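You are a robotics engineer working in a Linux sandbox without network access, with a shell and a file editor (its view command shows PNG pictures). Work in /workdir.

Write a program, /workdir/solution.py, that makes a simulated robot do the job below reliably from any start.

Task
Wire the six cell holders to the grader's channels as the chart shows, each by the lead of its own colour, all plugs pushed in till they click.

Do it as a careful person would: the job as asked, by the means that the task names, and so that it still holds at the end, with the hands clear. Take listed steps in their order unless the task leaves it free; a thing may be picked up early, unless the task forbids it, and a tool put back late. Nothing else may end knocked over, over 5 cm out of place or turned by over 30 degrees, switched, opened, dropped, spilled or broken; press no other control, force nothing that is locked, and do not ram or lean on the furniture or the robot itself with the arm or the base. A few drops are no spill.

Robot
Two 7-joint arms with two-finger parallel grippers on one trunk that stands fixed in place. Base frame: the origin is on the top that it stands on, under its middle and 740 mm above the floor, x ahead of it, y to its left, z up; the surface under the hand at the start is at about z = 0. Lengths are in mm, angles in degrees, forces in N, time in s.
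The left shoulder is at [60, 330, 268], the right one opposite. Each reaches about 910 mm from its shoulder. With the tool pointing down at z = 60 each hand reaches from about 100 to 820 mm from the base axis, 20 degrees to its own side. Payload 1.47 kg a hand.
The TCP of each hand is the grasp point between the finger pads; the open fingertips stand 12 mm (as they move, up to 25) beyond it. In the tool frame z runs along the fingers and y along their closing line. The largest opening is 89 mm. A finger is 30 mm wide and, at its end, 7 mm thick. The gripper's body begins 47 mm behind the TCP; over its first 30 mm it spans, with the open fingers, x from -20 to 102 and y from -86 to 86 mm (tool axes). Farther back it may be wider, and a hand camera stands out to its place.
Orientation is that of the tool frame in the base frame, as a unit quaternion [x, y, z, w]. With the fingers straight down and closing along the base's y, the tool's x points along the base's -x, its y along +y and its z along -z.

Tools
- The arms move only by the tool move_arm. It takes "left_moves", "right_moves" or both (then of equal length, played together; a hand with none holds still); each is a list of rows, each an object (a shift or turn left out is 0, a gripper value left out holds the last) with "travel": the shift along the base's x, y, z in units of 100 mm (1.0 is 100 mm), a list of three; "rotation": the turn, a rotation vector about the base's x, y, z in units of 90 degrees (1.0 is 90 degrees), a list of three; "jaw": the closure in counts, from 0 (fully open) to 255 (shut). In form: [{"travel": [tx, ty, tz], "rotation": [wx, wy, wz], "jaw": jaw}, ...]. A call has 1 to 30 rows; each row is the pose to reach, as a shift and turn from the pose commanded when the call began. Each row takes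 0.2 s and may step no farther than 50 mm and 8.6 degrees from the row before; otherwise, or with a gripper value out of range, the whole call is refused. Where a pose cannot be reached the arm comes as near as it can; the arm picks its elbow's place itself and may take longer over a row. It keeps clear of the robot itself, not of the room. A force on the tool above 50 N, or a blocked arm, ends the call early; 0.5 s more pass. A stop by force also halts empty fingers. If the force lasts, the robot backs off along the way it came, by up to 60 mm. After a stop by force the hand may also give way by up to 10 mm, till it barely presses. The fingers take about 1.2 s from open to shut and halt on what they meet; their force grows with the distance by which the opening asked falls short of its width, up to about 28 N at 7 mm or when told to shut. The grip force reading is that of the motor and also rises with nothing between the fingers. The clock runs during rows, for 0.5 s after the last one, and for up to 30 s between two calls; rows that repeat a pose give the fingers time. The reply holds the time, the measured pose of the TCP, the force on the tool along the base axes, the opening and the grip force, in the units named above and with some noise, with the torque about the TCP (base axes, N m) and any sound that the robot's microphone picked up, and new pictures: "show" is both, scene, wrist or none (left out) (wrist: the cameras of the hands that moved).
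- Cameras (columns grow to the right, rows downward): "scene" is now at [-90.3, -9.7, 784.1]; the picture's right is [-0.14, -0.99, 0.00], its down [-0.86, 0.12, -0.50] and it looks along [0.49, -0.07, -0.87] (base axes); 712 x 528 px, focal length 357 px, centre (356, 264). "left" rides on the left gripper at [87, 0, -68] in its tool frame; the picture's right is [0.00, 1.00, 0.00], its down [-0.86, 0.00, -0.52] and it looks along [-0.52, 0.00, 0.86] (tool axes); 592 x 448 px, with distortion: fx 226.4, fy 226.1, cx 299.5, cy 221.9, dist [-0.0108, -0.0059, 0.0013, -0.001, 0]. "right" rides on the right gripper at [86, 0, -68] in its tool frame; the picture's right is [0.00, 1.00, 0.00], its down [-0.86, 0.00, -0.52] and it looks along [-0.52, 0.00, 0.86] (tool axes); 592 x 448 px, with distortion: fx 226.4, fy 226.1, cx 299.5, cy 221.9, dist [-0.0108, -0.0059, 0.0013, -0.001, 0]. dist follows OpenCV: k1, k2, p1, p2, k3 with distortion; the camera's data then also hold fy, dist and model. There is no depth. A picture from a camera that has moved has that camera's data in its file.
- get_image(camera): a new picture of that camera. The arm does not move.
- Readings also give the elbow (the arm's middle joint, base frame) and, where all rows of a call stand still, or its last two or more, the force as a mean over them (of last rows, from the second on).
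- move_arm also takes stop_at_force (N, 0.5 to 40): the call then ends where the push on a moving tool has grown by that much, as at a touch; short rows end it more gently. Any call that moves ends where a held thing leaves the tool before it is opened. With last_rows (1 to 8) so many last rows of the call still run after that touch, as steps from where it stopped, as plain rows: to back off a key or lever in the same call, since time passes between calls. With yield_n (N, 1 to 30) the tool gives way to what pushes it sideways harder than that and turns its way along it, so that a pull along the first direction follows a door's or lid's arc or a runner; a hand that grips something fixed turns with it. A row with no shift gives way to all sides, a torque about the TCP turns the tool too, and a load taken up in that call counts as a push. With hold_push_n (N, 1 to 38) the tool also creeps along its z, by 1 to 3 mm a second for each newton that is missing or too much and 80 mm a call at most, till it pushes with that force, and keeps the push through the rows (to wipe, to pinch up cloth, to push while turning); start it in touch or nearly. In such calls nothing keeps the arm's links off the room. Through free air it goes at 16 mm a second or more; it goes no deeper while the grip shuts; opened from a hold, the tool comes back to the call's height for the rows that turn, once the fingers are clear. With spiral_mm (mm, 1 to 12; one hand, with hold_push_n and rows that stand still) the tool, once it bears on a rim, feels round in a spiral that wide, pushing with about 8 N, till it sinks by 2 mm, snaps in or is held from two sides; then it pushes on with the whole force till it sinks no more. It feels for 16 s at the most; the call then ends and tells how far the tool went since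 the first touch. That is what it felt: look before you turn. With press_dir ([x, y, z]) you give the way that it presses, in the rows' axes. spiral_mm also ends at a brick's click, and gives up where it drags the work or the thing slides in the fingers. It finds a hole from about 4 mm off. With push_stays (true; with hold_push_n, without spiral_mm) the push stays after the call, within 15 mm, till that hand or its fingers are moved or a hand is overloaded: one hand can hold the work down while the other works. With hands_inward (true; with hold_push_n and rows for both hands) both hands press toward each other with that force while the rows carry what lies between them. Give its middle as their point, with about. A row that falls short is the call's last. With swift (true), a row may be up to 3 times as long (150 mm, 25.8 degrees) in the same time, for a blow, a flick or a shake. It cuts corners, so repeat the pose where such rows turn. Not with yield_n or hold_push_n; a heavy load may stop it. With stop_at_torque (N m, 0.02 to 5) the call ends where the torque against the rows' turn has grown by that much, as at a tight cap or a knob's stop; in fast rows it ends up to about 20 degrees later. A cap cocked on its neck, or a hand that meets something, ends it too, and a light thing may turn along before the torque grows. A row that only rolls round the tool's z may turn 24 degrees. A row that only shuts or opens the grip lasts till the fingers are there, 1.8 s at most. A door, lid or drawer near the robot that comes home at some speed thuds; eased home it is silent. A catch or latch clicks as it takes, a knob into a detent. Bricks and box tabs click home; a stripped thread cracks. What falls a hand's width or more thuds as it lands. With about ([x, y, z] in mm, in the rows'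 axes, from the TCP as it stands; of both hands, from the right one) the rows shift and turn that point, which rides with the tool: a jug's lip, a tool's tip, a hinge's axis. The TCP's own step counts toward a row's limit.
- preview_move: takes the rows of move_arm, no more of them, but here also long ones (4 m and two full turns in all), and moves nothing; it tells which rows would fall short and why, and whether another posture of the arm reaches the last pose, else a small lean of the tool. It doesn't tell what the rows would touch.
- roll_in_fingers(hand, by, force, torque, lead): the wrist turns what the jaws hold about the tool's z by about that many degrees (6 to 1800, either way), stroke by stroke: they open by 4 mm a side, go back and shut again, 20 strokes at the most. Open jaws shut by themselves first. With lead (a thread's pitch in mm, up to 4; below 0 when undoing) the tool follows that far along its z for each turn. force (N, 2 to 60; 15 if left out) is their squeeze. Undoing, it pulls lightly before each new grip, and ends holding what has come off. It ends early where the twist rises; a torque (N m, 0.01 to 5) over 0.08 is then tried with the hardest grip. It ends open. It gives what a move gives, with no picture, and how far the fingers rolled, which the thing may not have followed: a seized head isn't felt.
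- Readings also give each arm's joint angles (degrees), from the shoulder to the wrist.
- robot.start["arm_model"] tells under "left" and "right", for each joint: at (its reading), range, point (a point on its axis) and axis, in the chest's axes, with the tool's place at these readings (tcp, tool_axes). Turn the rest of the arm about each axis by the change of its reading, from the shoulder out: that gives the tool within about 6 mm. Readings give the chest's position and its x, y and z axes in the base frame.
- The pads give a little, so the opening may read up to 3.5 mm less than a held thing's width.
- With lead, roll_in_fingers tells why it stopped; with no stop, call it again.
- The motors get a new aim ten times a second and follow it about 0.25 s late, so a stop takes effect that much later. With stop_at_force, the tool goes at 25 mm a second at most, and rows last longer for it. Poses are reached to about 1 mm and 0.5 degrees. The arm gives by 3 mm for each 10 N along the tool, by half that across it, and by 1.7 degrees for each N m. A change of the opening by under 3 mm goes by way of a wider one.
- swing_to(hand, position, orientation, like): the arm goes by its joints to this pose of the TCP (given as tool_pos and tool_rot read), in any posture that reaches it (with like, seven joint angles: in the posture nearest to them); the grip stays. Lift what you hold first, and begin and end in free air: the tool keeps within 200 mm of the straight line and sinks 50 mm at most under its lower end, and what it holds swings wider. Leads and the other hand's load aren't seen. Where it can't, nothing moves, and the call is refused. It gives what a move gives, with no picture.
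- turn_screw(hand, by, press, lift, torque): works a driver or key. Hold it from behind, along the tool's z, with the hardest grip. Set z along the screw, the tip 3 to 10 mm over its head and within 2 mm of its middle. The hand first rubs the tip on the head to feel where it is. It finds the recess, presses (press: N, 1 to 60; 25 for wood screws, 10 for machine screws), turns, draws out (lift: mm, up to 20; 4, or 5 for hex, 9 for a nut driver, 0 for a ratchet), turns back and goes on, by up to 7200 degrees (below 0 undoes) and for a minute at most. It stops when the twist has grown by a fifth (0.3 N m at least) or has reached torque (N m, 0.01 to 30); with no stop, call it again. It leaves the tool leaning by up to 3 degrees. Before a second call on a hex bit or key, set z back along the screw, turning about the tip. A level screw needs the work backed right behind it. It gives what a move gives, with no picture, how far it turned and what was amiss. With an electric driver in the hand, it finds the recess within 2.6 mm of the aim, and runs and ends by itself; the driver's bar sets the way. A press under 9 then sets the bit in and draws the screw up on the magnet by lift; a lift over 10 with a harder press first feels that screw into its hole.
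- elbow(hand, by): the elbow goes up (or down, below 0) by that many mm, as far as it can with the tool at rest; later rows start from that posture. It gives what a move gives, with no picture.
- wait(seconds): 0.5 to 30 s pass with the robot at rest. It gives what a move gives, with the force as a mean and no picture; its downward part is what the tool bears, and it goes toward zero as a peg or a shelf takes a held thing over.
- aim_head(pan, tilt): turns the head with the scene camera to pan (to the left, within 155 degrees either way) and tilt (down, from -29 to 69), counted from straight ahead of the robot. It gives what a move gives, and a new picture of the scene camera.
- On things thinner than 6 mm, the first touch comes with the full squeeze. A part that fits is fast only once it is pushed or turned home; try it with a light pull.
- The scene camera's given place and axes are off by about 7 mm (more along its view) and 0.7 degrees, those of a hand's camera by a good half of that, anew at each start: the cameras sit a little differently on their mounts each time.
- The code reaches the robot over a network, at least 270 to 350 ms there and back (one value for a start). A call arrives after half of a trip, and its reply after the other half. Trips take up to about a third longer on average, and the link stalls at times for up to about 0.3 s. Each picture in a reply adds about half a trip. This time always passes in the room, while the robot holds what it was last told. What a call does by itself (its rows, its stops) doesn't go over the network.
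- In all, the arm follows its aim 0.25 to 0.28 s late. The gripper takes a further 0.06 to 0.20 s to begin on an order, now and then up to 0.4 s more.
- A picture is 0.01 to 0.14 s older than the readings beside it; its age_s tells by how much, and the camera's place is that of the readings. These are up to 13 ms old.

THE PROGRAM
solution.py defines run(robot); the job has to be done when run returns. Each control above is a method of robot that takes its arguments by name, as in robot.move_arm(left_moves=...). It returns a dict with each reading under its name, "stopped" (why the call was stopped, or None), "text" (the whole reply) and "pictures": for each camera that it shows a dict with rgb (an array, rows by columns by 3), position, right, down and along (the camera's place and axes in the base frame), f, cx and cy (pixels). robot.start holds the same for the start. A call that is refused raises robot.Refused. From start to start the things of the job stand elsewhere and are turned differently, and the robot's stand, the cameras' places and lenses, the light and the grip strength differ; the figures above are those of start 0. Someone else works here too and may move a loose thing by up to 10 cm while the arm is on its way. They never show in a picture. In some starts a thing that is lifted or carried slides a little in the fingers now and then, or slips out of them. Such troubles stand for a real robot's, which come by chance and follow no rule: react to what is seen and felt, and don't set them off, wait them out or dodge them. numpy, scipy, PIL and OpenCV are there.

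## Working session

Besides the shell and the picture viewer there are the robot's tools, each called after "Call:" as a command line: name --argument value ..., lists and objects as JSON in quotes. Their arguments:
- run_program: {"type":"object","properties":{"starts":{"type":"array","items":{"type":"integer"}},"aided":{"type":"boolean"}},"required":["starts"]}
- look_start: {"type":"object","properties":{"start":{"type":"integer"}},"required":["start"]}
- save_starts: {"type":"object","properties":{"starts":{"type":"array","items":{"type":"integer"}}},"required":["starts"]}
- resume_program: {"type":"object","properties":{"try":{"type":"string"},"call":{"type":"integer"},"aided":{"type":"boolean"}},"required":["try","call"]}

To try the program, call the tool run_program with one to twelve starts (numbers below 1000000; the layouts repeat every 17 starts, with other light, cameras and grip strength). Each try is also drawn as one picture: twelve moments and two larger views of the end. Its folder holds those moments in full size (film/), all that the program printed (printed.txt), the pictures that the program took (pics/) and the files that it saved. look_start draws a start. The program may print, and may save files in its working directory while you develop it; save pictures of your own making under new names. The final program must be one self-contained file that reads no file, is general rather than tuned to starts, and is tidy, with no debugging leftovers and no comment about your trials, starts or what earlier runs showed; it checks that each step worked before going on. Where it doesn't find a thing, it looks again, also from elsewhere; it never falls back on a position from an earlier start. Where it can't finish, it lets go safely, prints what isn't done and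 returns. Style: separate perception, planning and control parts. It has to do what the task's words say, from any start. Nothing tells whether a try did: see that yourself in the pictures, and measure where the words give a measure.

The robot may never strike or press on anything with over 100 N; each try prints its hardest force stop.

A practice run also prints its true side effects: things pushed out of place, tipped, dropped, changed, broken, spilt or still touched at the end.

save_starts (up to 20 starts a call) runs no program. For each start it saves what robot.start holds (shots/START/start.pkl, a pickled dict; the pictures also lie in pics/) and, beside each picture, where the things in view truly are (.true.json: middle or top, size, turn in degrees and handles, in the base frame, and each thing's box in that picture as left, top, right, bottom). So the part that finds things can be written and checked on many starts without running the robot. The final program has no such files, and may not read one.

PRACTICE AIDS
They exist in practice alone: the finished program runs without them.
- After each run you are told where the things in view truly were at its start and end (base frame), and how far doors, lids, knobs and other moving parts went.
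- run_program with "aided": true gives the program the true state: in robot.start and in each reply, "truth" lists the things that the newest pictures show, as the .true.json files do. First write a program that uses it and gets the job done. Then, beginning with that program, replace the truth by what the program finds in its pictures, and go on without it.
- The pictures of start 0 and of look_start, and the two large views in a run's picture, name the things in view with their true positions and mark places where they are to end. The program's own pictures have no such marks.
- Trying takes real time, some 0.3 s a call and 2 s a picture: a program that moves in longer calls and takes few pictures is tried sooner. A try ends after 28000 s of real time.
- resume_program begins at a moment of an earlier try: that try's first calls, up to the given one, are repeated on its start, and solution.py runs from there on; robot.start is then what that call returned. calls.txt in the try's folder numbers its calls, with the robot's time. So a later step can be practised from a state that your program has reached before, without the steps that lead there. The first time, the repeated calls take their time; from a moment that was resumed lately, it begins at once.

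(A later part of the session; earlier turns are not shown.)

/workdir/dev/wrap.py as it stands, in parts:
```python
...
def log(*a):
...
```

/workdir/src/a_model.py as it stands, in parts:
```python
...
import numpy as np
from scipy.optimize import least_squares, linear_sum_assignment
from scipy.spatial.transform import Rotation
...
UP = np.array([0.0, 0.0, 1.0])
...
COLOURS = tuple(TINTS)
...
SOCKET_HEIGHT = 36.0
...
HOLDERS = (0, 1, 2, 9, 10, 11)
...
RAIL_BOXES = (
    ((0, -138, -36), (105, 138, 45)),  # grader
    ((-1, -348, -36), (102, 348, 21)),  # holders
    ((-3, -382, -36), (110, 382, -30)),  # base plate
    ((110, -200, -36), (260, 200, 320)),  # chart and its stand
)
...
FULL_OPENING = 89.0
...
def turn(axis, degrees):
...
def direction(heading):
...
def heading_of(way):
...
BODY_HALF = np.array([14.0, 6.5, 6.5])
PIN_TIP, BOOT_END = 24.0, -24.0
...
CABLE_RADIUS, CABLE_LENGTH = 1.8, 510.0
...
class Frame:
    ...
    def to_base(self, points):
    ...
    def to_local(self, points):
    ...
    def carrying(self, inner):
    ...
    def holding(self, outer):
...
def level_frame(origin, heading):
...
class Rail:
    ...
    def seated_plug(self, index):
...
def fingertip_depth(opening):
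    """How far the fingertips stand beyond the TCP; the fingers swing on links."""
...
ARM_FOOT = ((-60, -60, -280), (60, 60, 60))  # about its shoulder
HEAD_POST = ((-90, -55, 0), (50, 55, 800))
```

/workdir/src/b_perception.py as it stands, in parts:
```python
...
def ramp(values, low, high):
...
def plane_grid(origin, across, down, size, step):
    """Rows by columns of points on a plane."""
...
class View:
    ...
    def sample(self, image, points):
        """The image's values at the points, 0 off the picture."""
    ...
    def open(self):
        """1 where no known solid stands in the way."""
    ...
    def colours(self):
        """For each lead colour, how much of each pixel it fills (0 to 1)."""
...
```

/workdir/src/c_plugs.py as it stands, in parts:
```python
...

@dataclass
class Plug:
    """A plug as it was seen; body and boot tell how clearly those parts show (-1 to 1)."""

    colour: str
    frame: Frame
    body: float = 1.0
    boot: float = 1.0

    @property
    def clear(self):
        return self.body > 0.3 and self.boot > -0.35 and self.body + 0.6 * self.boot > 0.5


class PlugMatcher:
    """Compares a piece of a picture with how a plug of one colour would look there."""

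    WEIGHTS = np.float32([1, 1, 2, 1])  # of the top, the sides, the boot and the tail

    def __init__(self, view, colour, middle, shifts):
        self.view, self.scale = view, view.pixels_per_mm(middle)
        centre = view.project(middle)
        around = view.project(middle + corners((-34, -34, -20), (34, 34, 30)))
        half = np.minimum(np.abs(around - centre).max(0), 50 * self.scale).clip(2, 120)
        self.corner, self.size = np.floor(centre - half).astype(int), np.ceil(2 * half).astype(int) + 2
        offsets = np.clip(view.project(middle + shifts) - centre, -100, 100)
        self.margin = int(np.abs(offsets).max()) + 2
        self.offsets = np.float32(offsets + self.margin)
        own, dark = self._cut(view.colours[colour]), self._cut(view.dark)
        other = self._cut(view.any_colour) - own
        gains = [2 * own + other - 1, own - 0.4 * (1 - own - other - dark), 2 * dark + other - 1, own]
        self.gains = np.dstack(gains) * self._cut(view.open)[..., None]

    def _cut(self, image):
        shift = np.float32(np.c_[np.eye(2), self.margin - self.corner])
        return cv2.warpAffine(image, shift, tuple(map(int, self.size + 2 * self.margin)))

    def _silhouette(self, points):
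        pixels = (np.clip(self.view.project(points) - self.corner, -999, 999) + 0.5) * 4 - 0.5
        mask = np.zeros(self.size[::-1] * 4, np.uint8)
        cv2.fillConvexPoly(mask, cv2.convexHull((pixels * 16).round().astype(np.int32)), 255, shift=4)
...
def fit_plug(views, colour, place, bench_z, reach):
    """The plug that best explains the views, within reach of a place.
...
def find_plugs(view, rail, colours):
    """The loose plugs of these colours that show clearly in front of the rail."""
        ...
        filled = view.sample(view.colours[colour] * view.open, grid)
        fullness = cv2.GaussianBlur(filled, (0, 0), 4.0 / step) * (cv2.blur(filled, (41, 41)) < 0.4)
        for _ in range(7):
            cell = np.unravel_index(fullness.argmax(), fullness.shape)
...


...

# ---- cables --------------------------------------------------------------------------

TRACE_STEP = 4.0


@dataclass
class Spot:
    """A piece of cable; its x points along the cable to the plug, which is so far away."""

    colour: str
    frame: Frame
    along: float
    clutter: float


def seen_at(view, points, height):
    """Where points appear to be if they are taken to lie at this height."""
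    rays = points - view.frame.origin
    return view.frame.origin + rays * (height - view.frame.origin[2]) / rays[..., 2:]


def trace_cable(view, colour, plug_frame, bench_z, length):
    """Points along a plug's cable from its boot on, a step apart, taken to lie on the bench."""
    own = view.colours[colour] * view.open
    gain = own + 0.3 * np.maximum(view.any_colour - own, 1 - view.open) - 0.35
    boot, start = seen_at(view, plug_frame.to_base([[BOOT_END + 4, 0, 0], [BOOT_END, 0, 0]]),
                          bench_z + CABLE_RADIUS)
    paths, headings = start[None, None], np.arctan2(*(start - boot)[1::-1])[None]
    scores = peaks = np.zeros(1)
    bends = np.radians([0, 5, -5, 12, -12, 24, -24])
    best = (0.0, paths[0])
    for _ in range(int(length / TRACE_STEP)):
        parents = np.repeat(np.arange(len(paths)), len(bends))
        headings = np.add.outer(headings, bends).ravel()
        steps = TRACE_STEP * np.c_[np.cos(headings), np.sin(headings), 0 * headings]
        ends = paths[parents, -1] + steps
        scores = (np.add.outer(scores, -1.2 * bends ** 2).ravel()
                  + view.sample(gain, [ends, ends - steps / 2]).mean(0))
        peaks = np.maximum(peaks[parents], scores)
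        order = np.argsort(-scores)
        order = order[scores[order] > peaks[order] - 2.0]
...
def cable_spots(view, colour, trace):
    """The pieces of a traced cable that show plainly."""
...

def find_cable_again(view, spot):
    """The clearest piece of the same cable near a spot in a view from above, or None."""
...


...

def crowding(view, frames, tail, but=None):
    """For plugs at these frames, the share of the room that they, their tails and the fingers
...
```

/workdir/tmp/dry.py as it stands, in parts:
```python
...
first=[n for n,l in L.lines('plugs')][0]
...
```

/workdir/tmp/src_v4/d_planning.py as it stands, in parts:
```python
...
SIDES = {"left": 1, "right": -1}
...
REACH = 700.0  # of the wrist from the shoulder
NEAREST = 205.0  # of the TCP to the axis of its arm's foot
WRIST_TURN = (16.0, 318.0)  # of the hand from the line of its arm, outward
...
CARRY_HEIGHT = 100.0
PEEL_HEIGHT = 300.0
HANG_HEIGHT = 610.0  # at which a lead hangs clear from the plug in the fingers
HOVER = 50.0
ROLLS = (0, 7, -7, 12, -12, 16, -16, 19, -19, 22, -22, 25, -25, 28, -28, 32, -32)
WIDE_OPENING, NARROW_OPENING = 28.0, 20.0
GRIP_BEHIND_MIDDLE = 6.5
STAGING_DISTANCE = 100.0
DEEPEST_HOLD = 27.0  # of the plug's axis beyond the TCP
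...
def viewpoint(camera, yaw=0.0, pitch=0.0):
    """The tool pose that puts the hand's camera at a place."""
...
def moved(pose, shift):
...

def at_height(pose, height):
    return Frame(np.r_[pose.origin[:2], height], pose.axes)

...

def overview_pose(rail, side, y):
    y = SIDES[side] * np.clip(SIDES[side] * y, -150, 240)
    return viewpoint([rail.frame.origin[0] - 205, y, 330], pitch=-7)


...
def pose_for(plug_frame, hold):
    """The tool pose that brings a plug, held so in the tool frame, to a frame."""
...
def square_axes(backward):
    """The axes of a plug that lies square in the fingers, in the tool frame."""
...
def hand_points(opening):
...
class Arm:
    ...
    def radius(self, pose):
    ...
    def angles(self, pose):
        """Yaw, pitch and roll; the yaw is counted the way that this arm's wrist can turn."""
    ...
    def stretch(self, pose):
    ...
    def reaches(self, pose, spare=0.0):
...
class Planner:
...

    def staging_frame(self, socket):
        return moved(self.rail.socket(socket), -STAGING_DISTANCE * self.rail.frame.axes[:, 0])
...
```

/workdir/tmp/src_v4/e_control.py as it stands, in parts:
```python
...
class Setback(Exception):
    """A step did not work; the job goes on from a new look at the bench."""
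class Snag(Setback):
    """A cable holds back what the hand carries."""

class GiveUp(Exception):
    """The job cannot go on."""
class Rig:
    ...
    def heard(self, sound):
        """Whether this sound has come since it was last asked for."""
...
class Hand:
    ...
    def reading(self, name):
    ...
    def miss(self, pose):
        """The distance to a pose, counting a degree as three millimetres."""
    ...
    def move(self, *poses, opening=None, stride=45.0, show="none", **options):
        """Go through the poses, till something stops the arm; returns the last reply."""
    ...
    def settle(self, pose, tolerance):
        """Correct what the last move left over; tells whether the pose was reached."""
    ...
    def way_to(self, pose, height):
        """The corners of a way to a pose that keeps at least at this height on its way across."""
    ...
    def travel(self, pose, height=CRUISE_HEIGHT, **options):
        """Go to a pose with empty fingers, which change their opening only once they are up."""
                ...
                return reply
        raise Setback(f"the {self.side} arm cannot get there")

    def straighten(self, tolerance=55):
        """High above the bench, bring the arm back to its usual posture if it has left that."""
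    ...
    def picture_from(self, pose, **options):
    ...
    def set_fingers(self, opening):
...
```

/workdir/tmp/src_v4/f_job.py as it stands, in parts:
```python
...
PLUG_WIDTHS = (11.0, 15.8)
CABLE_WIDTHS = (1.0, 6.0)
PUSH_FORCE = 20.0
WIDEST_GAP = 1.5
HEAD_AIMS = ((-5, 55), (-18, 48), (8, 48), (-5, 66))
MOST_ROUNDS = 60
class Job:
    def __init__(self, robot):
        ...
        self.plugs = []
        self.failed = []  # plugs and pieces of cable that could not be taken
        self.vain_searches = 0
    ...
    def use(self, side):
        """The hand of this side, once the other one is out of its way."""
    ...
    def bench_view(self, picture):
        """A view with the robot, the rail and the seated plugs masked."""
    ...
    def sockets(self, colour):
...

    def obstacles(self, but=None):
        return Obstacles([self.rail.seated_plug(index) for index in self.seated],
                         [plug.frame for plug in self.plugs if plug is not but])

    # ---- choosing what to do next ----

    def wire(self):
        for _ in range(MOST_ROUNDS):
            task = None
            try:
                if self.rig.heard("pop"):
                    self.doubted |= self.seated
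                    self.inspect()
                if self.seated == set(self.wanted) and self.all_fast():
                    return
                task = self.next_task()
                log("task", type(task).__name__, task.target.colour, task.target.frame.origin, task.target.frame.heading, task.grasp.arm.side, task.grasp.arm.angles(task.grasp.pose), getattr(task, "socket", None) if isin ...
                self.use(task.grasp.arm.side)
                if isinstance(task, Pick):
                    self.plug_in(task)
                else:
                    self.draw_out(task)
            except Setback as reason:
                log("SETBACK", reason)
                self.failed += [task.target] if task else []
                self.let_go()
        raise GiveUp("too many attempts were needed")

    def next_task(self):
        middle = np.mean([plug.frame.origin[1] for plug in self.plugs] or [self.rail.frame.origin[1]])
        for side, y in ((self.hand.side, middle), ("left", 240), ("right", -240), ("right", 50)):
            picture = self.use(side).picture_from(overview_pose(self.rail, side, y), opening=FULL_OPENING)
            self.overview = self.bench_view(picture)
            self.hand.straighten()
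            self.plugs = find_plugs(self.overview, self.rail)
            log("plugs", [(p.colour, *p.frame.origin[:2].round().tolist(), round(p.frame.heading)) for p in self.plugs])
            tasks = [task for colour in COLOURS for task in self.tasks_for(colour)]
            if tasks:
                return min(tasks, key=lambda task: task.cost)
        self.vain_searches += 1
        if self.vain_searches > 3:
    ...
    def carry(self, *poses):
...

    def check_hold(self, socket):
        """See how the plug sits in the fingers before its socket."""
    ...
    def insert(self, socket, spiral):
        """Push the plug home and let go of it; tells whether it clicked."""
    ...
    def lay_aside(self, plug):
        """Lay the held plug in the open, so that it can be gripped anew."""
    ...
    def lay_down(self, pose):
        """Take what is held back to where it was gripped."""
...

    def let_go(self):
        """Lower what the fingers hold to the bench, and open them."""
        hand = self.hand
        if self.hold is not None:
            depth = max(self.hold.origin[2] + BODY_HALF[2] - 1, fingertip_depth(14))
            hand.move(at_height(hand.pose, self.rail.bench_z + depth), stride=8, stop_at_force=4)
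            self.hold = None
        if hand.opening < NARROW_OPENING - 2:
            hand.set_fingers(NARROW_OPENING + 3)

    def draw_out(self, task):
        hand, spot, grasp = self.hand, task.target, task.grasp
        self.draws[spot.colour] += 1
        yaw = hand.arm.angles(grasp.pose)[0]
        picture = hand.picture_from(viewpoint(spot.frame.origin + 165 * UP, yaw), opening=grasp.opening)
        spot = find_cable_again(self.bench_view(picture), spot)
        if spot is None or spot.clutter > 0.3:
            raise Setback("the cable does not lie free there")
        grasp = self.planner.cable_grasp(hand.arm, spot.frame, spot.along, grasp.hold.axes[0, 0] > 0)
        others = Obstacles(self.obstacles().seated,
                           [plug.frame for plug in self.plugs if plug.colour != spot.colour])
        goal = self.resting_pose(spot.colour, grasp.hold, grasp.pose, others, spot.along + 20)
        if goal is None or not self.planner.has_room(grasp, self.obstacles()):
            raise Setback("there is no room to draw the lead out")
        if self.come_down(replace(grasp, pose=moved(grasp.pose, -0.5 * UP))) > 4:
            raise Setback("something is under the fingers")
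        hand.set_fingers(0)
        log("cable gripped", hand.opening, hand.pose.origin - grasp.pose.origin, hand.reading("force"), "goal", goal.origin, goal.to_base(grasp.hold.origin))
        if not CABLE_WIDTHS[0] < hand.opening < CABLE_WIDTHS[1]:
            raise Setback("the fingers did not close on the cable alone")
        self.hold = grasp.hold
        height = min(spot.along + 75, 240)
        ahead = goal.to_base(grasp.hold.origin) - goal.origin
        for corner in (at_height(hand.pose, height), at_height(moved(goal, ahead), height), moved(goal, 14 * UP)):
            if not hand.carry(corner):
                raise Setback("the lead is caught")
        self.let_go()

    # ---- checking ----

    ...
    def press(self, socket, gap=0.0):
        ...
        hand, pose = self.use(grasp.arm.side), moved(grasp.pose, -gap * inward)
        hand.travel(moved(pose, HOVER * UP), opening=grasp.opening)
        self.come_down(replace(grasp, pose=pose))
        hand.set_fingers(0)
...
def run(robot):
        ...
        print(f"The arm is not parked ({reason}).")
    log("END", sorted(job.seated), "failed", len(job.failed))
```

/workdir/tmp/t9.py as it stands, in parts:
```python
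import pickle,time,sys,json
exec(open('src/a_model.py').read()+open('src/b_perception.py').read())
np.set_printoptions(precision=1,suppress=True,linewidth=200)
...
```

View /workdir/tmp/a.png

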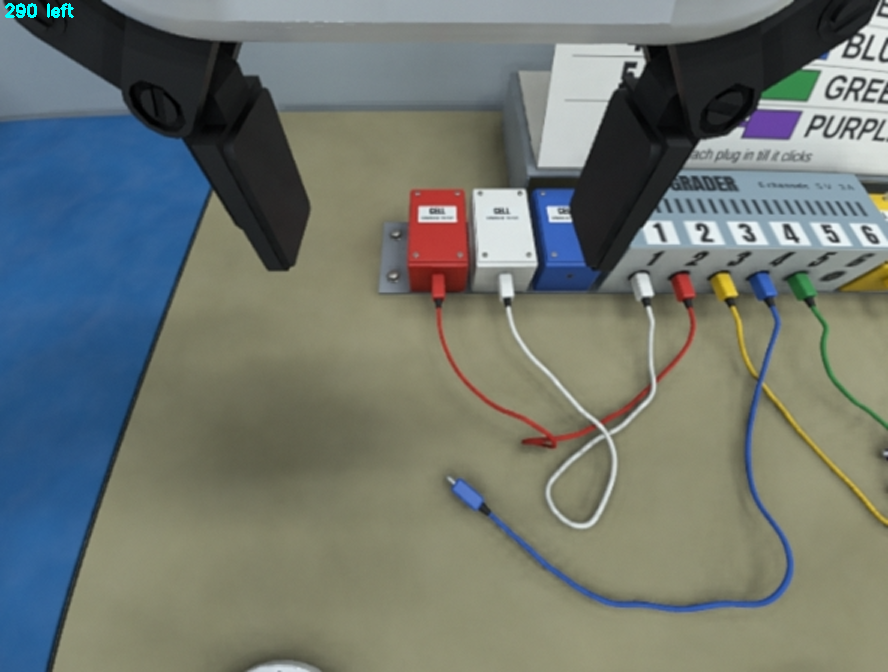

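```bash
cd /workdir && python - <<'E'
s=open('src/c_plugs.py').read()
s=s.replace("""        fullness = cv2.GaussianBlur(filled, (0, 0), 4.0 / step) * (cv2.blur(filled, (41, 41)) < 0.4)
""","""        small = cv2.dilate(cv2.blur(filled, (41, 41)), np.ones((31, 31))) < 0.5
        fullness = cv2.GaussianBlur(filled, (0, 0), 4.0 / step) * small
""")
a=s.index('def find_cable_again('); b=s.index('def crowding(')
s=s[:a]+'''def find_cables(views, around, bench_z):
    """For each colour, the points about a level frame that all views show in that colour.

    They lie a grid step apart across the width of each cable, at the height of its middle.
    """
    heights = bench_z + CABLE_RADIUS + np.r_[0:16, 16:70:2]
    level = around.to_base(plane_grid([75, 45, 0], [0, -1, 0], [-1, 0, 0], (90, 135), CLOUD_STEP))
    grid = level * [1, 1, 0] + np.outer(heights, UP)[:, None, None]
    fills, seen = [], []
    for view in views:
        maps = cv2.GaussianBlur(np.dstack([*view.colours.values(), view.open]), (0, 0), 1.0)
        samples = view.sample(maps, grid)
        seen.append(samples[..., -1:] > 0.9)
        fills.append(np.where(seen[-1], samples[..., :-1], 0.8))
    agreement = np.prod(fills, 0) * (np.min(fills, 0) > 0.45) * (np.sum(seen, 0) > 1)
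    peaks = (agreement > 0) & (agreement == maximum_filter1d(agreement, 7, axis=0))
    peaks[1:] &= ~peaks[:-1]
    return {name: grid[peaks[..., i]] for i, name in enumerate(COLOURS)}


def strays(cables, colour, frame, width):
    """The points of the cables, without those of one colour's along a frame's x, so wide."""
    own = np.abs(frame.to_local(cables[colour])[:, 1]) < width / 2
    return {**cables, colour: cables[colour][~own]}


def about_plug(cables, plug):
    """The points that belong neither to a plug nor to its tail, nor to its bright pin."""
    points = []
    for name, own in cables.items():
        x, y, _ = plug.frame.to_local(own).T
        width = np.where(np.abs(x) < 19, 10.0, 6.0) if name == plug.colour else 0.0
        pin = (name == "white") & (x > 11) & (x < 29) & (np.abs(y) < 4.5)
        points.append(own[(np.abs(y) >= width) & ~pin])
    return np.concatenate(points)


def cable_pieces(cables, spot):
    """The straight pieces of a spot's cable near it, each with the points that are not its own."""
    own = cables[spot.colour]
    others = np.concatenate([points for name, points in cables.items() if name != spot.colour])
    for point in own[np.linalg.norm((own - spot.frame.origin)[:, :2], axis=1) < 35][::4]:
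        near = own[np.linalg.norm(own - point, axis=1) < 12]
        if len(near) > 20:
            spreads, ways = np.linalg.eigh(np.cov(near[:, :2].T))
            way = ways[:, 1] * np.copysign(1, ways[:, 1] @ spot.frame.axes[:2, 0])
            frame = level_frame(near.mean(0), heading_of(way))
            if spreads[0] < 3.5 and spreads[1] > 30:
                along = spot.along - spot.frame.to_local(frame.origin)[0]
                yield (Spot(spot.colour, frame, along, 0.0),
                       np.r_[others, own[np.abs(frame.to_local(own)[:, 1]) > 5]])


'''+s[b:]
a=s.index('def strays('); b=s.index('def about_plug(')
s=s[:a]+s[b:]
s=s.replace("TRACE_STEP = 4.0\n","TRACE_STEP = 4.0\nCLOUD_STEP = 1.5\n")
open('src/c_plugs.py','w').write(s+'\n' if not s.endswith('\n') else s)
s=open('src/a_model.py').read()
s=s.replace("from scipy.optimize import","from scipy.ndimage import maximum_filter1d\nfrom scipy.optimize import")
open('src/a_model.py','w').write(s)

s=open('src/d_planning.py').read()
s=s.replace("NEAREST = 205.0  # of the TCP to the axis of its arm's foot","NEAREST = 185.0  # of the TCP to the axis of its arm's foot\nNEAREST_TO_OTHER = 135.0")
s=s.replace("PEEL_HEIGHT = 300.0\nHANG_HEIGHT = 610.0  # at which a lead hangs clear from the plug in the fingers\n","")
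s=s.replace("WIDE_OPENING, NARROW_OPENING = 28.0, 20.0\n","""WIDE_OPENING, NARROW_OPENING, CABLE_OPENING = 28.0, 20.0, 16.0
LOW_TIPS, HIGH_TIPS = 1.8, 4.4  # above the bench; the high ones clear a cable that lies on it
CLOSE_VIEWS = (((15, 0, 190), -8), ((-65, 55, 190), 0), ((-65, -55, 190), 0))  # camera, pitch
""")
s=s.replace('''def at_height(pose, height):''','''def backed(pose, distance):
    """Drawn back along the fingers."""
    return moved(pose, -distance * pose.axes[:, 2])


def at_height(pose, height):''')
a=s.index('@dataclass\nclass Grasp:'); 
s=s[:a]+'''@dataclass
class Grasp:
    """The fingers come down so far off the pose, and slide to it; that sweeps cables away."""

    arm: Arm
    pose: Frame
    hold: Frame
    opening: float
    cost: float
    sweep: np.ndarray = field(default_factory=lambda: np.zeros(3))
    hindrance: float = 0.0

    @property
    def entry(self):
        return moved(self.pose, self.sweep)

    def among(self, cables):
        """The grasp with the length of cable that the fingers would meet on their way down.

        What comes between the pads counts most; under the tips a cable is only pushed down.
        """
        x, y, z = self.entry.to_local(cables).T
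        reached = ramp(fingertip_depth(self.opening) - z + CABLE_RADIUS, 0.3, 2.5) * (np.abs(x) < 16)
        weights = np.interp(np.abs(y) - self.opening / 2, (0, 2, 7.5, 9), (1, 0.25, 0.25, 0))
        length = (reached * weights).sum() * CLOUD_STEP ** 2 / (2.5 * CABLE_RADIUS)
        return replace(self, hindrance=length, cost=self.cost + 12 * length)


@dataclass
class Pick:
    """Take a plug to a socket; unless direct, only to where it can be gripped for that."""

    target: Plug
    grasp: Grasp
    socket: int
    direct: bool
    cost: float


@dataclass
class Draw:
    """Take a lead by its cable, draw its end out from where it lies and lay it in the open."""

    target: Spot
    grasp: Grasp
    cost: float


@dataclass
class Sockets:
    """The sockets of one lead."""

    open: list
    filled: list


@dataclass
class Obstacles:
    """The frames of plugs, and points of cables."""

    seated: list
    loose: list
    cables: np.ndarray = field(default_factory=lambda: np.zeros((0, 3)))


class Planner:
    """Chooses grasps and places that the arms can reach without touching anything else."""

    def __init__(self, rail, arms):
        self.rail, self.arms = rail, arms

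    def clearance(self, pose, opening, plugs):
        """The least distance from the hand to the fixed things and to plugs at these frames."""
        points = pose.to_base(hand_points(round(opening)))
        boxes = [(self.rail.frame, *box) for box in RAIL_BOXES]
        boxes += [(arm.shoulder, *ARM_FOOT) for arm in self.arms]
        boxes += [(level_frame([0, 0, 0], 0), *HEAD_POST)]
        boxes += [(frame, (BOOT_END, -6.5, -6.5), (PIN_TIP - 4, 6.5, 6.5)) for frame in plugs
                  if np.linalg.norm(frame.origin - pose.origin) < 110]
        return min(np.linalg.norm(np.maximum(np.maximum(low - local, local - high), 0), axis=1).min()
                   for frame, low, high in boxes for local in [frame.to_local(points)])

    def within_reach(self, arm, pose):
        return arm.reaches(pose) and min(other.radius(pose) for other in self.arms) > NEAREST_TO_OTHER

    def has_room(self, grasp, obstacles):
        poses = [backed(grasp.entry, distance) for distance in (0, 15, 30)]
        poses += [grasp.pose] * bool(grasp.sweep.any())
        return self.within_reach(grasp.arm, grasp.entry) and all(
            self.clearance(pose, grasp.opening, obstacles.seated + obstacles.loose) > 1.5
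            for pose in poses)

    def close_looks(self, arm, point, yaw):
        """Poses that show a place of the bench from three sides, with about this yaw."""
        for twist in sorted(range(-180, 180, 30), key=abs):
            around = level_frame(np.r_[point[:2], self.rail.bench_z], yaw + twist)
            poses = [viewpoint(around.to_base(camera), around.heading, pitch)
                     for camera, pitch in CLOSE_VIEWS]
            if all(self.within_reach(arm, pose) and self.clearance(pose, FULL_OPENING, []) > 15
                   for pose in poses):
                return poses
        return None

    def rank(self, plugs, sockets):
        """Which lead comes early: one that lies near the rail and near its own sockets, since
        its slack will come to lie there, and on whatever is still loose."""
        if not plugs:
            return 0.0
        middle = np.mean([self.rail.socket(index).origin for index in sockets.open], 0)
        distance = min(-self.rail.frame.to_local(plug.frame.origin)[0] for plug in plugs)
        bight = np.mean([plug.frame.to_base([-250, 0, 0]) for plug in plugs], 0)
        return 2 * min(distance, 130) + 0.5 * np.linalg.norm(bight - middle)

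    # ---- plugs ----

    def grasp_at(self, arm, frame, backward, roll, opening, tip_gap):
        """The fingers astride the plug's body, their tips so far above its lower face."""
        rolled = frame.axes @ turn("x", roll)
        raised = BODY_HALF[2] * (np.cos(np.radians(roll)) + abs(np.sin(np.radians(roll))) - 1)
        frame = Frame(frame.origin + 0.8 * raised * UP, rolled)
        height = fingertip_depth(opening) + tip_gap - BODY_HALF[2]
        pose = Frame(frame.to_base([-GRIP_BEHIND_MIDDLE, 0, height]), rolled @ square_axes(backward).T)
        lowest = pose.to_base(hand_points(round(opening)))[:, 2].min()
        pose = backed(pose, max(self.rail.bench_z + tip_gap - lowest, 0) / rolled[2, 2])
        cost = 3 * abs(roll) + 5 * backward + 8 * (opening < WIDE_OPENING) + 3 * tip_gap
        return Grasp(arm, pose, pose.holding(frame), opening, cost)

    def plug_grasp(self, arm, frame, backward, obstacles):
        """The best grasp that has room, or None."""
        upright = [self.grasp_at(arm, frame, backward, 0, opening, tip_gap) for opening, tip_gap
                   in product((WIDE_OPENING, NARROW_OPENING), (LOW_TIPS, HIGH_TIPS))]
        if not self.within_reach(arm, upright[0].pose):
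            return None
        rolled = [self.grasp_at(arm, frame, backward, roll, NARROW_OPENING, LOW_TIPS * (abs(roll) < 10))
                  for roll in ROLLS]
        swept = [replace(grasp, sweep=length * direction(frame.heading), cost=grasp.cost + 35 + 0.5 * length)
                 for grasp, length in product(upright, range(5, 61, 5)) if len(obstacles.cables)]
        grasps = sorted((grasp.among(obstacles.cables) for grasp in upright + rolled + swept),
                        key=lambda grasp: grasp.cost)
        return next((grasp for grasp in grasps
                     if grasp.hold.origin[2] < DEEPEST_HOLD and self.has_room(grasp, obstacles)), None)

    def awkwardness(self, arm, pose):
        """A cost for being stretched out or near the foot of either arm."""
        apart = min(arm.radius(pose) for arm in self.arms)
        return 0.3 * max(arm.stretch(pose) - 600, 0) + 0.6 * max(NEAREST + 60 - apart, 0)

    def picks(self, plug, sockets, obstacles, arms=None):
        """The ways to bring a plug to one of these sockets; both arms reach the channels."""
        for arm, backward in product(arms or self.arms, (False, True)):
            grasp = self.plug_grasp(arm, plug.frame, backward, obstacles)
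            for socket in sockets if grasp else ():
                pose = pose_for(self.rail.seated_plug(socket), grasp.hold)
                swing = abs(arm.angles(pose)[0] - arm.angles(grasp.pose)[0])
                direct = arm.reaches(pose)
                cost = (grasp.cost + 0.15 * swing + 100 * (not direct) + 60 * (socket in HOLDERS)
                        + self.awkwardness(arm, pose) + self.awkwardness(arm, grasp.pose))
                if swing < 200 or len(sockets) > 1:
                    yield Pick(plug, grasp, socket, direct, cost)

    def goes_straight(self, frame, sockets, obstacles):
        """Whether a plug at this frame could be gripped well for one of these sockets."""
        return any(pick.direct and pick.grasp.opening == WIDE_OPENING
                   for pick in self.picks(Plug("", frame), sockets, obstacles))

'''+s[s.index('    def staging_frame('):s.index('    # ---- cables ----')]+'''    # ---- cables ----

    def cable_grasp(self, arm, spot, backward):
        """The fingers astride a cable; the hold tells where its plug lies once it is laid out."""
        tips = max(spot.frame.origin[2] - 6, self.rail.bench_z - 0.5)
        pose = Frame(np.r_[spot.frame.origin[:2], tips + fingertip_depth(CABLE_OPENING)],
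                     spot.frame.axes @ square_axes(backward).T)
        axes = square_axes(backward)
        hold = Frame(axes @ [0.9 * spot.along, 0, BODY_HALF[2] - fingertip_depth(CABLE_OPENING)], axes)
        return Grasp(arm, pose, hold, CABLE_OPENING, 5 * backward + self.awkwardness(arm, pose))

    def draw(self, pieces, along, obstacles, arms=None):
        """The best way to take a cable about so far from its plug, or None.

        pieces holds spots, each with the points of the other cables about it.
        """
        draws = [Draw(spot, grasp, grasp.cost + 500 * spot.clutter + 0.6 * abs(spot.along - along))
                 for (spot, cables), arm, backward in product(pieces, arms or self.arms, (False, True))
                 for grasp in [self.cable_grasp(arm, spot, backward).among(cables)]]
        return next((draw for draw in sorted(draws, key=lambda draw: draw.cost)
                     if self.has_room(draw.grasp, obstacles)), None)

    def leashed(self, pose, sockets, along):
        """A pose, brought as near to a lead's seated end as a grip so far from the loose one needs."""
        for index in sockets.filled:
            span = pose.origin - self.rail.socket(index).origin
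            leash = 0.85 * (CABLE_LENGTH - along)
            level = np.sqrt(max(leash ** 2 - span[2] ** 2, 50.0 ** 2))
            pose = moved(pose, -span * [1, 1, 0] * max(1 - level / np.linalg.norm(span[:2]), 0))
        return pose

    def drawing_way(self, draw, goal, sockets):
        """Up till the plug hangs free, across, and down on an arc that keeps its cable taut."""
        along, hold = draw.target.along, draw.grasp.hold
        ahead = goal.to_base(hold.origin * [1, 1, 0]) - goal.origin
        height = goal.origin[2] + along + 50
        arc = [moved(goal, ahead * (1 - np.sin(angle)) + (0.85 * along * np.cos(angle) + 10) * UP)
               for angle in np.radians([0, 30, 60, 90])]
        way = [at_height(draw.grasp.pose, CARRY_HEIGHT), at_height(draw.grasp.pose, height),
               at_height(arc[0], height), *arc]
        return [self.leashed(pose, sockets, along) for pose in way]

    def resting_pose(self, arm, hold, near, sockets, obstacles, crowding):
        """The tool pose that lays a held plug on a free place of the bench, not far from where
        it is now, from where it can go straight to one of its sockets; None if there is none."""
        frames = [self.rail.frame.carrying(level_frame([-distance, y, BODY_HALF[2] - SOCKET_HEIGHT], heading))
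                  for distance, y, heading in product(range(90, 311, 20), range(-480, 481, 20),
                                                      range(0, 360, 45))]
        along = abs(hold.origin[0])
        landings = np.array([frame.origin + along * UP for frame in frames])
        hands = np.array([pose_for(frame, hold).origin for frame in frames])
        costs = np.linalg.norm((hands - near.origin)[:, :2], axis=1) + 6000 * crowding(frames)
        for index, places in product(sockets.filled, (landings, hands)):
            span = np.linalg.norm(places - self.rail.socket(index).origin, axis=1)
            costs += 6 * np.maximum(span - 0.8 * (CABLE_LENGTH - along), 0)
        for index in np.argsort(costs)[:500]:
            pose = pose_for(frames[index], hold)
            if (arm.reaches(pose, spare=20) and self.awkwardness(arm, pose) < 25
                    and abs(arm.angles(pose)[0] - arm.angles(near)[0]) < 150
                    and self.clearance(pose, WIDE_OPENING, obstacles.seated + obstacles.loose) > 8
                    and self.goes_straight(frames[index], sockets.open, obstacles)):
                return pose
        return None
'''
s=s.replace("ROLLS = (0, 7,","ROLLS = (7,")
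s=s.replace('''def overview_pose(rail, side, y):
    y = SIDES[side] * np.clip(SIDES[side] * y, -150, 240)
    return viewpoint([rail.frame.origin[0] - 205, y, 330], pitch=-7)
''','''def overview_pose(rail, side, y, height=330):
    y = SIDES[side] * np.clip(SIDES[side] * y, -150, 240)
    return viewpoint([max(rail.frame.origin[0] - 205, 195), y, height], pitch=-7)
''')
open('src/d_planning.py','w').write(s)

s=open('src/e_control.py').read()
s=s.replace('''class GiveUp(Exception):''','''class OutOfReach(Setback):
    """This arm cannot do the step, though the other one may."""


class GiveUp(Exception):''')
s=s.replace('raise Setback(f"the {self.side} arm cannot get there")','raise OutOfReach(f"the {self.side} arm cannot get there")')
open('src/e_control.py','w').write(s+'\n' if not s.endswith('\n') else s)
E
sed -n '/def overview_pose/,/^$/p' src/d_planning.py
```

```text
def overview_pose(rail, side, y, height=330):
    y = SIDES[side] * np.clip(SIDES[side] * y, -150, 240)
    return viewpoint([max(rail.frame.origin[0] - 205, 195), y, height], pitch=-7)
```

```bash
cd /workdir && python - <<'E'
s=open('src/f_job.py').read()
s=s.replace("WIDEST_GAP = 1.5","WIDEST_GAP = 2.5")
s=s.replace("self.failed = []  # plugs and pieces of cable that could not be taken","self.failed = []  # plugs and pieces of cable that could not be taken, and by which sides")
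a=s.index('    def obstacles(self, but=None):'); b=s.index('    def check_hold(self, socket):')
s=s[:a]+'''    def obstacles(self, but=None):
        """The seated plugs and the loose ones, except the one that lies where this plug does."""
        loose = [plug.frame for plug in self.plugs if not (but and but.is_same(plug, 11))]
        return Obstacles([self.rail.seated_plug(index) for index in self.seated], loose)

    def look_closely(self, task):
        """Views of a task's place from three sides."""
        hand = self.hand
        poses = self.planner.close_looks(hand.arm, task.target.frame.origin,
                                         hand.arm.angles(task.grasp.pose)[0])
        if poses is None:
            raise OutOfReach("there is no room to look")
        return [self.bench_view(hand.picture_from(pose, height=120, opening=FULL_OPENING))
                for pose in poses]

    # ---- choosing what to do next ----

    def wire(self):
        for _ in range(MOST_ROUNDS):
            task = None
            try:
                if self.rig.heard("pop"):
                    self.doubted |= self.seated
                    self.inspect()
                if self.seated == set(self.wanted) and self.all_fast():
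                    return
                task = self.next_task()
                log("task", type(task).__name__, task.target.colour, task.target.frame.origin, task.target.frame.heading, task.grasp.arm.side, task.grasp.arm.angles(task.grasp.pose), getattr(task, "socket", None) if isinstance(task, Pick) else task.target.along, getattr(task, "direct", None), "cost", task.cost)
                self.use(task.grasp.arm.side)
                if isinstance(task, Pick):
                    self.plug_in(task)
                else:
                    self.draw_out(task)
            except Setback as reason:
                log("SETBACK", reason)
                if task:
                    sides = [task.grasp.arm.side] if isinstance(reason, OutOfReach) else list(SIDES)
                    self.failed.append((task.target, sides))
                self.let_go()
        raise GiveUp("too many attempts were needed")

    def next_task(self):
        middle = np.mean([plug.frame.origin[1] for plug in self.plugs] or [self.rail.frame.origin[1]])
        for side, y in ((self.hand.side, middle), ("left", 240), ("right", -240), ("right", 50)):
            task = self.best_task(side, y, 330)
            if isinstance(task, Draw) and all(plug.colour != task.target.colour for plug in self.plugs):
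                end = task.target.frame.to_base([task.target.along, 0, 0])
                task = self.best_task(task.grasp.arm.side, end[1], 270) or task
            if task:
                return task
        self.vain_searches += 1
        if self.vain_searches > 3:
            raise GiveUp("no lead that can be taken is to be seen")
        self.inspect()
        raise Setback("a plug is missing")

    def best_task(self, side, y, height):
        """Look over the bench from there; returns the best thing to do, or None."""
        hand = self.use(side)
        picture = hand.picture_from(overview_pose(self.rail, side, y, height), opening=FULL_OPENING)
        self.overview = self.bench_view(picture)
        hand.straighten()
        colours = [colour for colour in COLOURS if self.sockets(colour).open]
        self.plugs = find_plugs(self.overview, self.rail, colours)
        log("plugs", [(p.colour, *p.frame.origin[:2].round().tolist(), round(p.frame.heading), round(p.body, 1)) for p in self.plugs])
        return min((task for colour in colours for task in self.tasks_for(colour)),
                   key=lambda task: task.cost, default=None)

    def tasks_for(self, colour):
        """What can be done for a lead. One that has been begun comes first."""
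        view, bench_z = self.overview, self.rail.bench_z
        sockets = self.sockets(colour)
        plugs = [plug for plug in self.plugs if plug.colour == colour]
        rank = (self.planner.rank(plugs, sockets) - 900 * bool(sockets.filled)
                - 200 * bool(self.draws[colour]))
        for plug in plugs:
            for pick in self.planner.picks(plug, sockets.open, self.obstacles(but=plug)):
                penalty = 100 * (1 - plug.body) + 300 * self.failures(plug, pick.grasp.arm.side)
                yield replace(pick, cost=rank + pick.cost + penalty)
        traces = [trace_cable(view, colour, plug.frame, bench_z, 260) for plug in plugs]
        if sockets.filled and not plugs:
            whole = trace_cable(view, colour, self.rail.seated_plug(sockets.filled[0]), bench_z, CABLE_LENGTH)
            traces.append(whole[:30:-1])
        for trace, arm in product(traces, self.planner.arms):
            pieces = [(replace(spot, clutter=spot.clutter + 0.5 * self.failures(spot, arm.side)), NO_CABLES)
                      for spot in cable_spots(view, colour, trace)]
            draw = self.planner.draw(pieces, 80 + 35 * (self.draws[colour] % 4), self.obstacles(), [arm])
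            if draw:
                yield replace(draw, cost=rank + 260 + 0.6 * draw.cost + 80 * self.draws[colour])

    def failures(self, target, side):
        """How often an arm has failed to take this plug or piece of cable at this place."""
        return sum(type(other) is type(target) and other.is_same(target, 25) and side in sides
                   for other, sides in self.failed)

    # ---- plugging in ----

    def plug_in(self, task):
        task = self.aim(task)
        self.grip_plug(task.grasp)
        start = self.hand.pose
        try:
            for spiral in (4, 7) if task.direct else ():
                if self.insert(task.socket, spiral):
                    self.seated.add(task.socket)
                    self.draws[task.target.colour] = 0
                    return
        except Snag:
            self.lay_down(start)
            raise
        except Setback:
            if self.hold is None:
                raise
        self.lay_aside(task.target)

    def aim(self, task):
        """Take a close look at the plug; returns the task as that look has it."""
        hand, planned, bench_z = self.hand, task.target, self.rail.bench_z
        views = self.look_closely(task)
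        plug = fit_plug(views, planned.colour, planned.frame.origin, bench_z, 18)
        log("close look", plug.frame.origin, plug.frame.heading, "dip", plug.frame.dip, plug.body, plug.boot)
        if not plug.clear:
            raise Setback("the plug is no longer there")
        cables = find_cables(views, level_frame(plug.frame.origin, plug.frame.heading), bench_z)
        obstacles = replace(self.obstacles(but=plug), cables=about_plug(cables, plug))
        task = min(self.planner.picks(plug, [task.socket], obstacles, [hand.arm]), default=None,
                   key=lambda pick: pick.cost + hand.miss(pick.grasp.pose) / 30)
        if task is None:
            raise OutOfReach("the plug has no room")
        log("grasp", hand.arm.angles(task.grasp.pose), "opening", task.grasp.opening, "z", task.grasp.pose.origin[2], "sweep", np.linalg.norm(task.grasp.sweep), "hindrance", task.grasp.hindrance, "direct", task.direct)
        if task.grasp.hindrance > 5 + 8 * self.failures(planned, hand.side) + 4 * self.draws[plug.colour]:
            raise Setback("cables lie about the plug")
        return task

    def come_down(self, grasp):
        """Lower the open fingers to a grasp; returns by how much they stay short of it."""
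        hand, above = self.hand, backed(grasp.entry, 16)
        hand.travel(backed(grasp.entry, HOVER), height=120, opening=grasp.opening)
        hand.move(above, stride=20)
        if not hand.settle(above, 1.0):
            raise OutOfReach("the grasp is out of reach")
        hand.move(grasp.entry, stride=5, stop_at_force=5)
        if grasp.sweep.any() and hand.miss(grasp.entry) < 3:
            hand.move(grasp.pose, stride=5, stop_at_force=5)
        return np.linalg.norm(hand.pose.origin - grasp.pose.origin)

    def grip_plug(self, grasp):
        hand = self.hand
        if self.come_down(grasp) > 3.5:
            raise Setback("something is under the fingers")
        hold = hand.pose.holding(grasp.pose.carrying(grasp.hold))
        hand.set_fingers(0)
        log("gripped", hand.opening, hand.pose.origin - grasp.pose.origin, hold.origin)
        if not PLUG_WIDTHS[0] < hand.opening < PLUG_WIDTHS[1]:
            raise Setback("the fingers did not close on the plug alone")
        self.hold = Frame(hold.origin * [1, 0, 1], grasp.hold.axes)

    def carry_over(self, goal):
        for pose in self.hand.way_to(goal, CARRY_HEIGHT):
            arrived = self.hand.carry(pose)
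            if self.hand.opening < PLUG_WIDTHS[0]:
                self.hold = None
                raise Setback("the plug slipped out")
            if not arrived:
                raise Snag("the lead is caught")

'''+s[b:]
a=s.index('    def let_go(self):'); b=s.index('    # ---- checking ----')
s=s[:a]+'''    def let_go(self):
        """Lower what the fingers hold till it nearly touches the bench, and open them."""
        hand = self.hand
        if self.hold is not None:
            depth = max(self.hold.origin[2] + BODY_HALF[2], fingertip_depth(14) + 2)
            hand.move(at_height(hand.pose, self.rail.bench_z + depth + 1), stride=6, stop_at_force=4)
            self.hold = None
        if hand.opening < NARROW_OPENING - 2:
            hand.set_fingers(NARROW_OPENING + 3)

    def draw_out(self, task):
        hand, colour = self.hand, task.target.colour
        self.draws[colour] += 1
        cables = find_cables(self.look_closely(task), task.target.frame, self.rail.bench_z)
        task = self.planner.draw(list(cable_pieces(cables, task.target)), task.target.along,
                                 self.obstacles(), [hand.arm])
        log("cable", task and (task.target.frame.origin, task.target.frame.heading, task.target.along, task.grasp.hindrance))
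        if task is None or task.grasp.hindrance > 4:
            raise Setback("the cable does not lie free there")
        others = replace(self.obstacles(), loose=[plug.frame for plug in self.plugs if plug.colour != colour])
        goal = self.resting_pose(colour, task.grasp.hold, task.grasp.pose, others, task.target.along + 20)
        if goal is None:
            raise OutOfReach("there is no room to draw the lead out")
        if self.come_down(task.grasp) > 4:
            raise Setback("something is under the fingers")
        hand.set_fingers(0)
        log("cable gripped", hand.opening, hand.pose.origin - task.grasp.pose.origin, hand.reading("force"), "goal", goal.origin, goal.to_base(task.grasp.hold.origin))
        if not CABLE_WIDTHS[0] < hand.opening < CABLE_WIDTHS[1]:
            raise Setback("the fingers did not close on the cable alone")
        self.hold = task.grasp.hold
        for pose in self.planner.drawing_way(task, goal, self.sockets(colour)):
            if not hand.carry(pose):
                raise Setback("the lead is caught")
        self.let_go()

'''+s[b:]
s=s.replace("""        hand.travel(moved(pose, HOVER * UP), opening=grasp.opening)
        self.come_down(replace""","""        self.come_down(replace""")
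s=s.replace("""        log("END", sorted""","""        log("END", sorted""")
open('src/f_job.py','w').write(s+'\n' if not s.endswith('\n') else s)

s=open('src/c_plugs.py').read()
s=s.replace('''@dataclass
class Plug:
    """A plug as it was seen; body and boot tell how clearly those parts show (-1 to 1)."""

    colour: str
    frame: Frame
    body''','''@dataclass
class Part:
    """A part of a lead."""

    colour: str
    frame: Frame

    def is_same(self, other, tolerance):
        return (other.colour == self.colour
                and np.linalg.norm((other.frame.origin - self.frame.origin)[:2]) < tolerance)


@dataclass
class Plug(Part):
    """A plug as it was seen; body and boot tell how clearly those parts show (-1 to 1)."""

    body''')
s=s.replace('''class Spot:
    """A piece of cable; its x points along the cable to the plug, which is so far away."""

    colour: str
    frame: Frame
''','''class Spot(Part):
    """A piece of cable; its x points along the cable to the plug, which is so far away."""

''')
s=s.replace("CLOUD_STEP = 1.5\n","CLOUD_STEP = 1.5\nNO_CABLES = np.zeros((0, 3))\n")
open('src/c_plugs.py','w').write(s)
s=open('src/d_planning.py').read()
s=s.replace("cables: np.ndarray = field(default_factory=lambda: np.zeros((0, 3)))","cables: np.ndarray = field(default_factory=NO_CABLES.copy)")
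open('src/d_planning.py','w').write(s)
E
cat tmp/dry.py; cat tmp/brief.sh
```

```text
# kinematic dry run with stubbed perception: catches coding errors only
import sys; sys.path.insert(0,'tmp')
import lib
from lib import *
import random
L=RunLog('runs/011_start0'); L.calib()
PIC=L.pic(144)[1]
class Refused(Exception): pass
class Fake:
    Refused=Refused
    def __init__(s,seed):
        s.start=L.start; s.st={k:v for k,v in L.start.items()}; s.rng=random.Random(seed); s.n=0; s.cable=False
    def rep(s,side=None,show='none',**k):
        r=dict(s.st); r.update(stopped=None,heard=None,pictures={side:PIC} if show!='none' else {}); r.update(k); s.n+=1; return r
    def swing_to(s,**k): json.dumps(k); return s.rep()
    def get_image(s,camera): return s.rep()
    def aim_head(s,pan,tilt): return s.rep('scene','scene')
    def move_arm(s,show='none',**k):
        side='left' if 'left_moves' in k else 'right'; rows=k[side+'_moves']; assert 1<=len(rows)<=30
        json.dumps(k)
        pt,pr=np.zeros(3),Rotation.identity()
        for r in rows:
            t=np.array(r.get('travel',[0,0,0]))*100; R=Rotation.from_rotvec(np.array(r.get('rotation',[0,0,0]))*90,degrees=True)
            if np.linalg.norm(t-pt)>50 or np.degrees((R*pr.inv()).magnitude())>8.6: raise AssertionError('step %s %s'%(t-pt,np.degrees((R*pr.inv()).magnitude())))
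            pt,pr=t,R
            if 'jaw' in r:
                w=89*(1-r['jaw']/255)
                s.st[side+'_width']=w if w>1 else (3.0 if s.cable else 13.0)
        p=np.array(s.st[side+'_tool_pos'])+pt; extra={}
        if 'hold_push_n' in k:
            p=p+14*np.array(k['press_dir']); extra['heard']='a snap' if s.rng.random()<.8 else None
        s.st[side+'_tool_pos']=p.tolist(); s.st[side+'_tool_rot']=(pr*Rotation.from_quat(s.st[side+'_tool_rot'])).as_quat().tolist()
        s.st[side+'_mean force']=[0,0,3 if s.rng.random()<.5 else 0]
        if k.get('stop_at_force')==3.5 and s.rng.random()<.06: extra['stopped']='force'
        if s.rng.random()<.003: extra['heard']='a pop'
        return s.rep(side,show,**extra)
v=L.view(144)[1]; plugs=find_plugs(v,L.rail)
first=[n for n,l in L.lines('plugs')][0]
lib.find_rail=lambda v:L.rail; lib.read_chart=lambda v,r:['white','red','yellow','blue','green','purple']
lib.snap_rail=lambda v,r:r; lib.calibrate=lambda s,r:(r,L.mounts,{'left':20,'right':20})
allp=find_plugs(L.view(first)[1],L.rail)
lib.find_plugs=lambda v,r:[replace(p) for p in allp]
lib.find_plug_again=lambda v,p:p; lib.find_held_plug=lambda v,e:(0.,2.)
lib.find_cable_again=lambda v,s:s; lib.VARIANT=1
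lib.socket_gap=lambda v,r,i,c:(0.5 if random.random()<.9 else 3.) if i in JOB[0].seated else None
JOB=[None]
oi=Job.__init__
def init(s,r): oi(s,r); JOB[0]=s
Job.__init__=init
od=Job.draw_out
def dr(s,t):
    s.rig.robot.cable=True
    try: od(s,t); print('drew')
    finally: s.rig.robot.cable=False
Job.draw_out=dr
lib.cable_on_top=lambda v,p,t:random.random()<.4
for seed in range(int(sys.argv[1])):
    r=Fake(seed); random.seed(seed); lib.run(r); print(r.n,'calls')

#!/bin/sh
F=$1/log.txt; [ -f $F ] || F=$1/printed.txt
grep -v -e '\] on top' -e '\] edges' -e '\] plugs' -e '\] drawing' $F | sed -e 's/stopped in row \([0-9]*\) ([a-z]* hand): the force on the tool changed.*/force r\1/' -e 's/np.float64//g' -e 's/  */ /g' -e 's/; the commanded pose.*//' | cut -c1-${W:-150}
```

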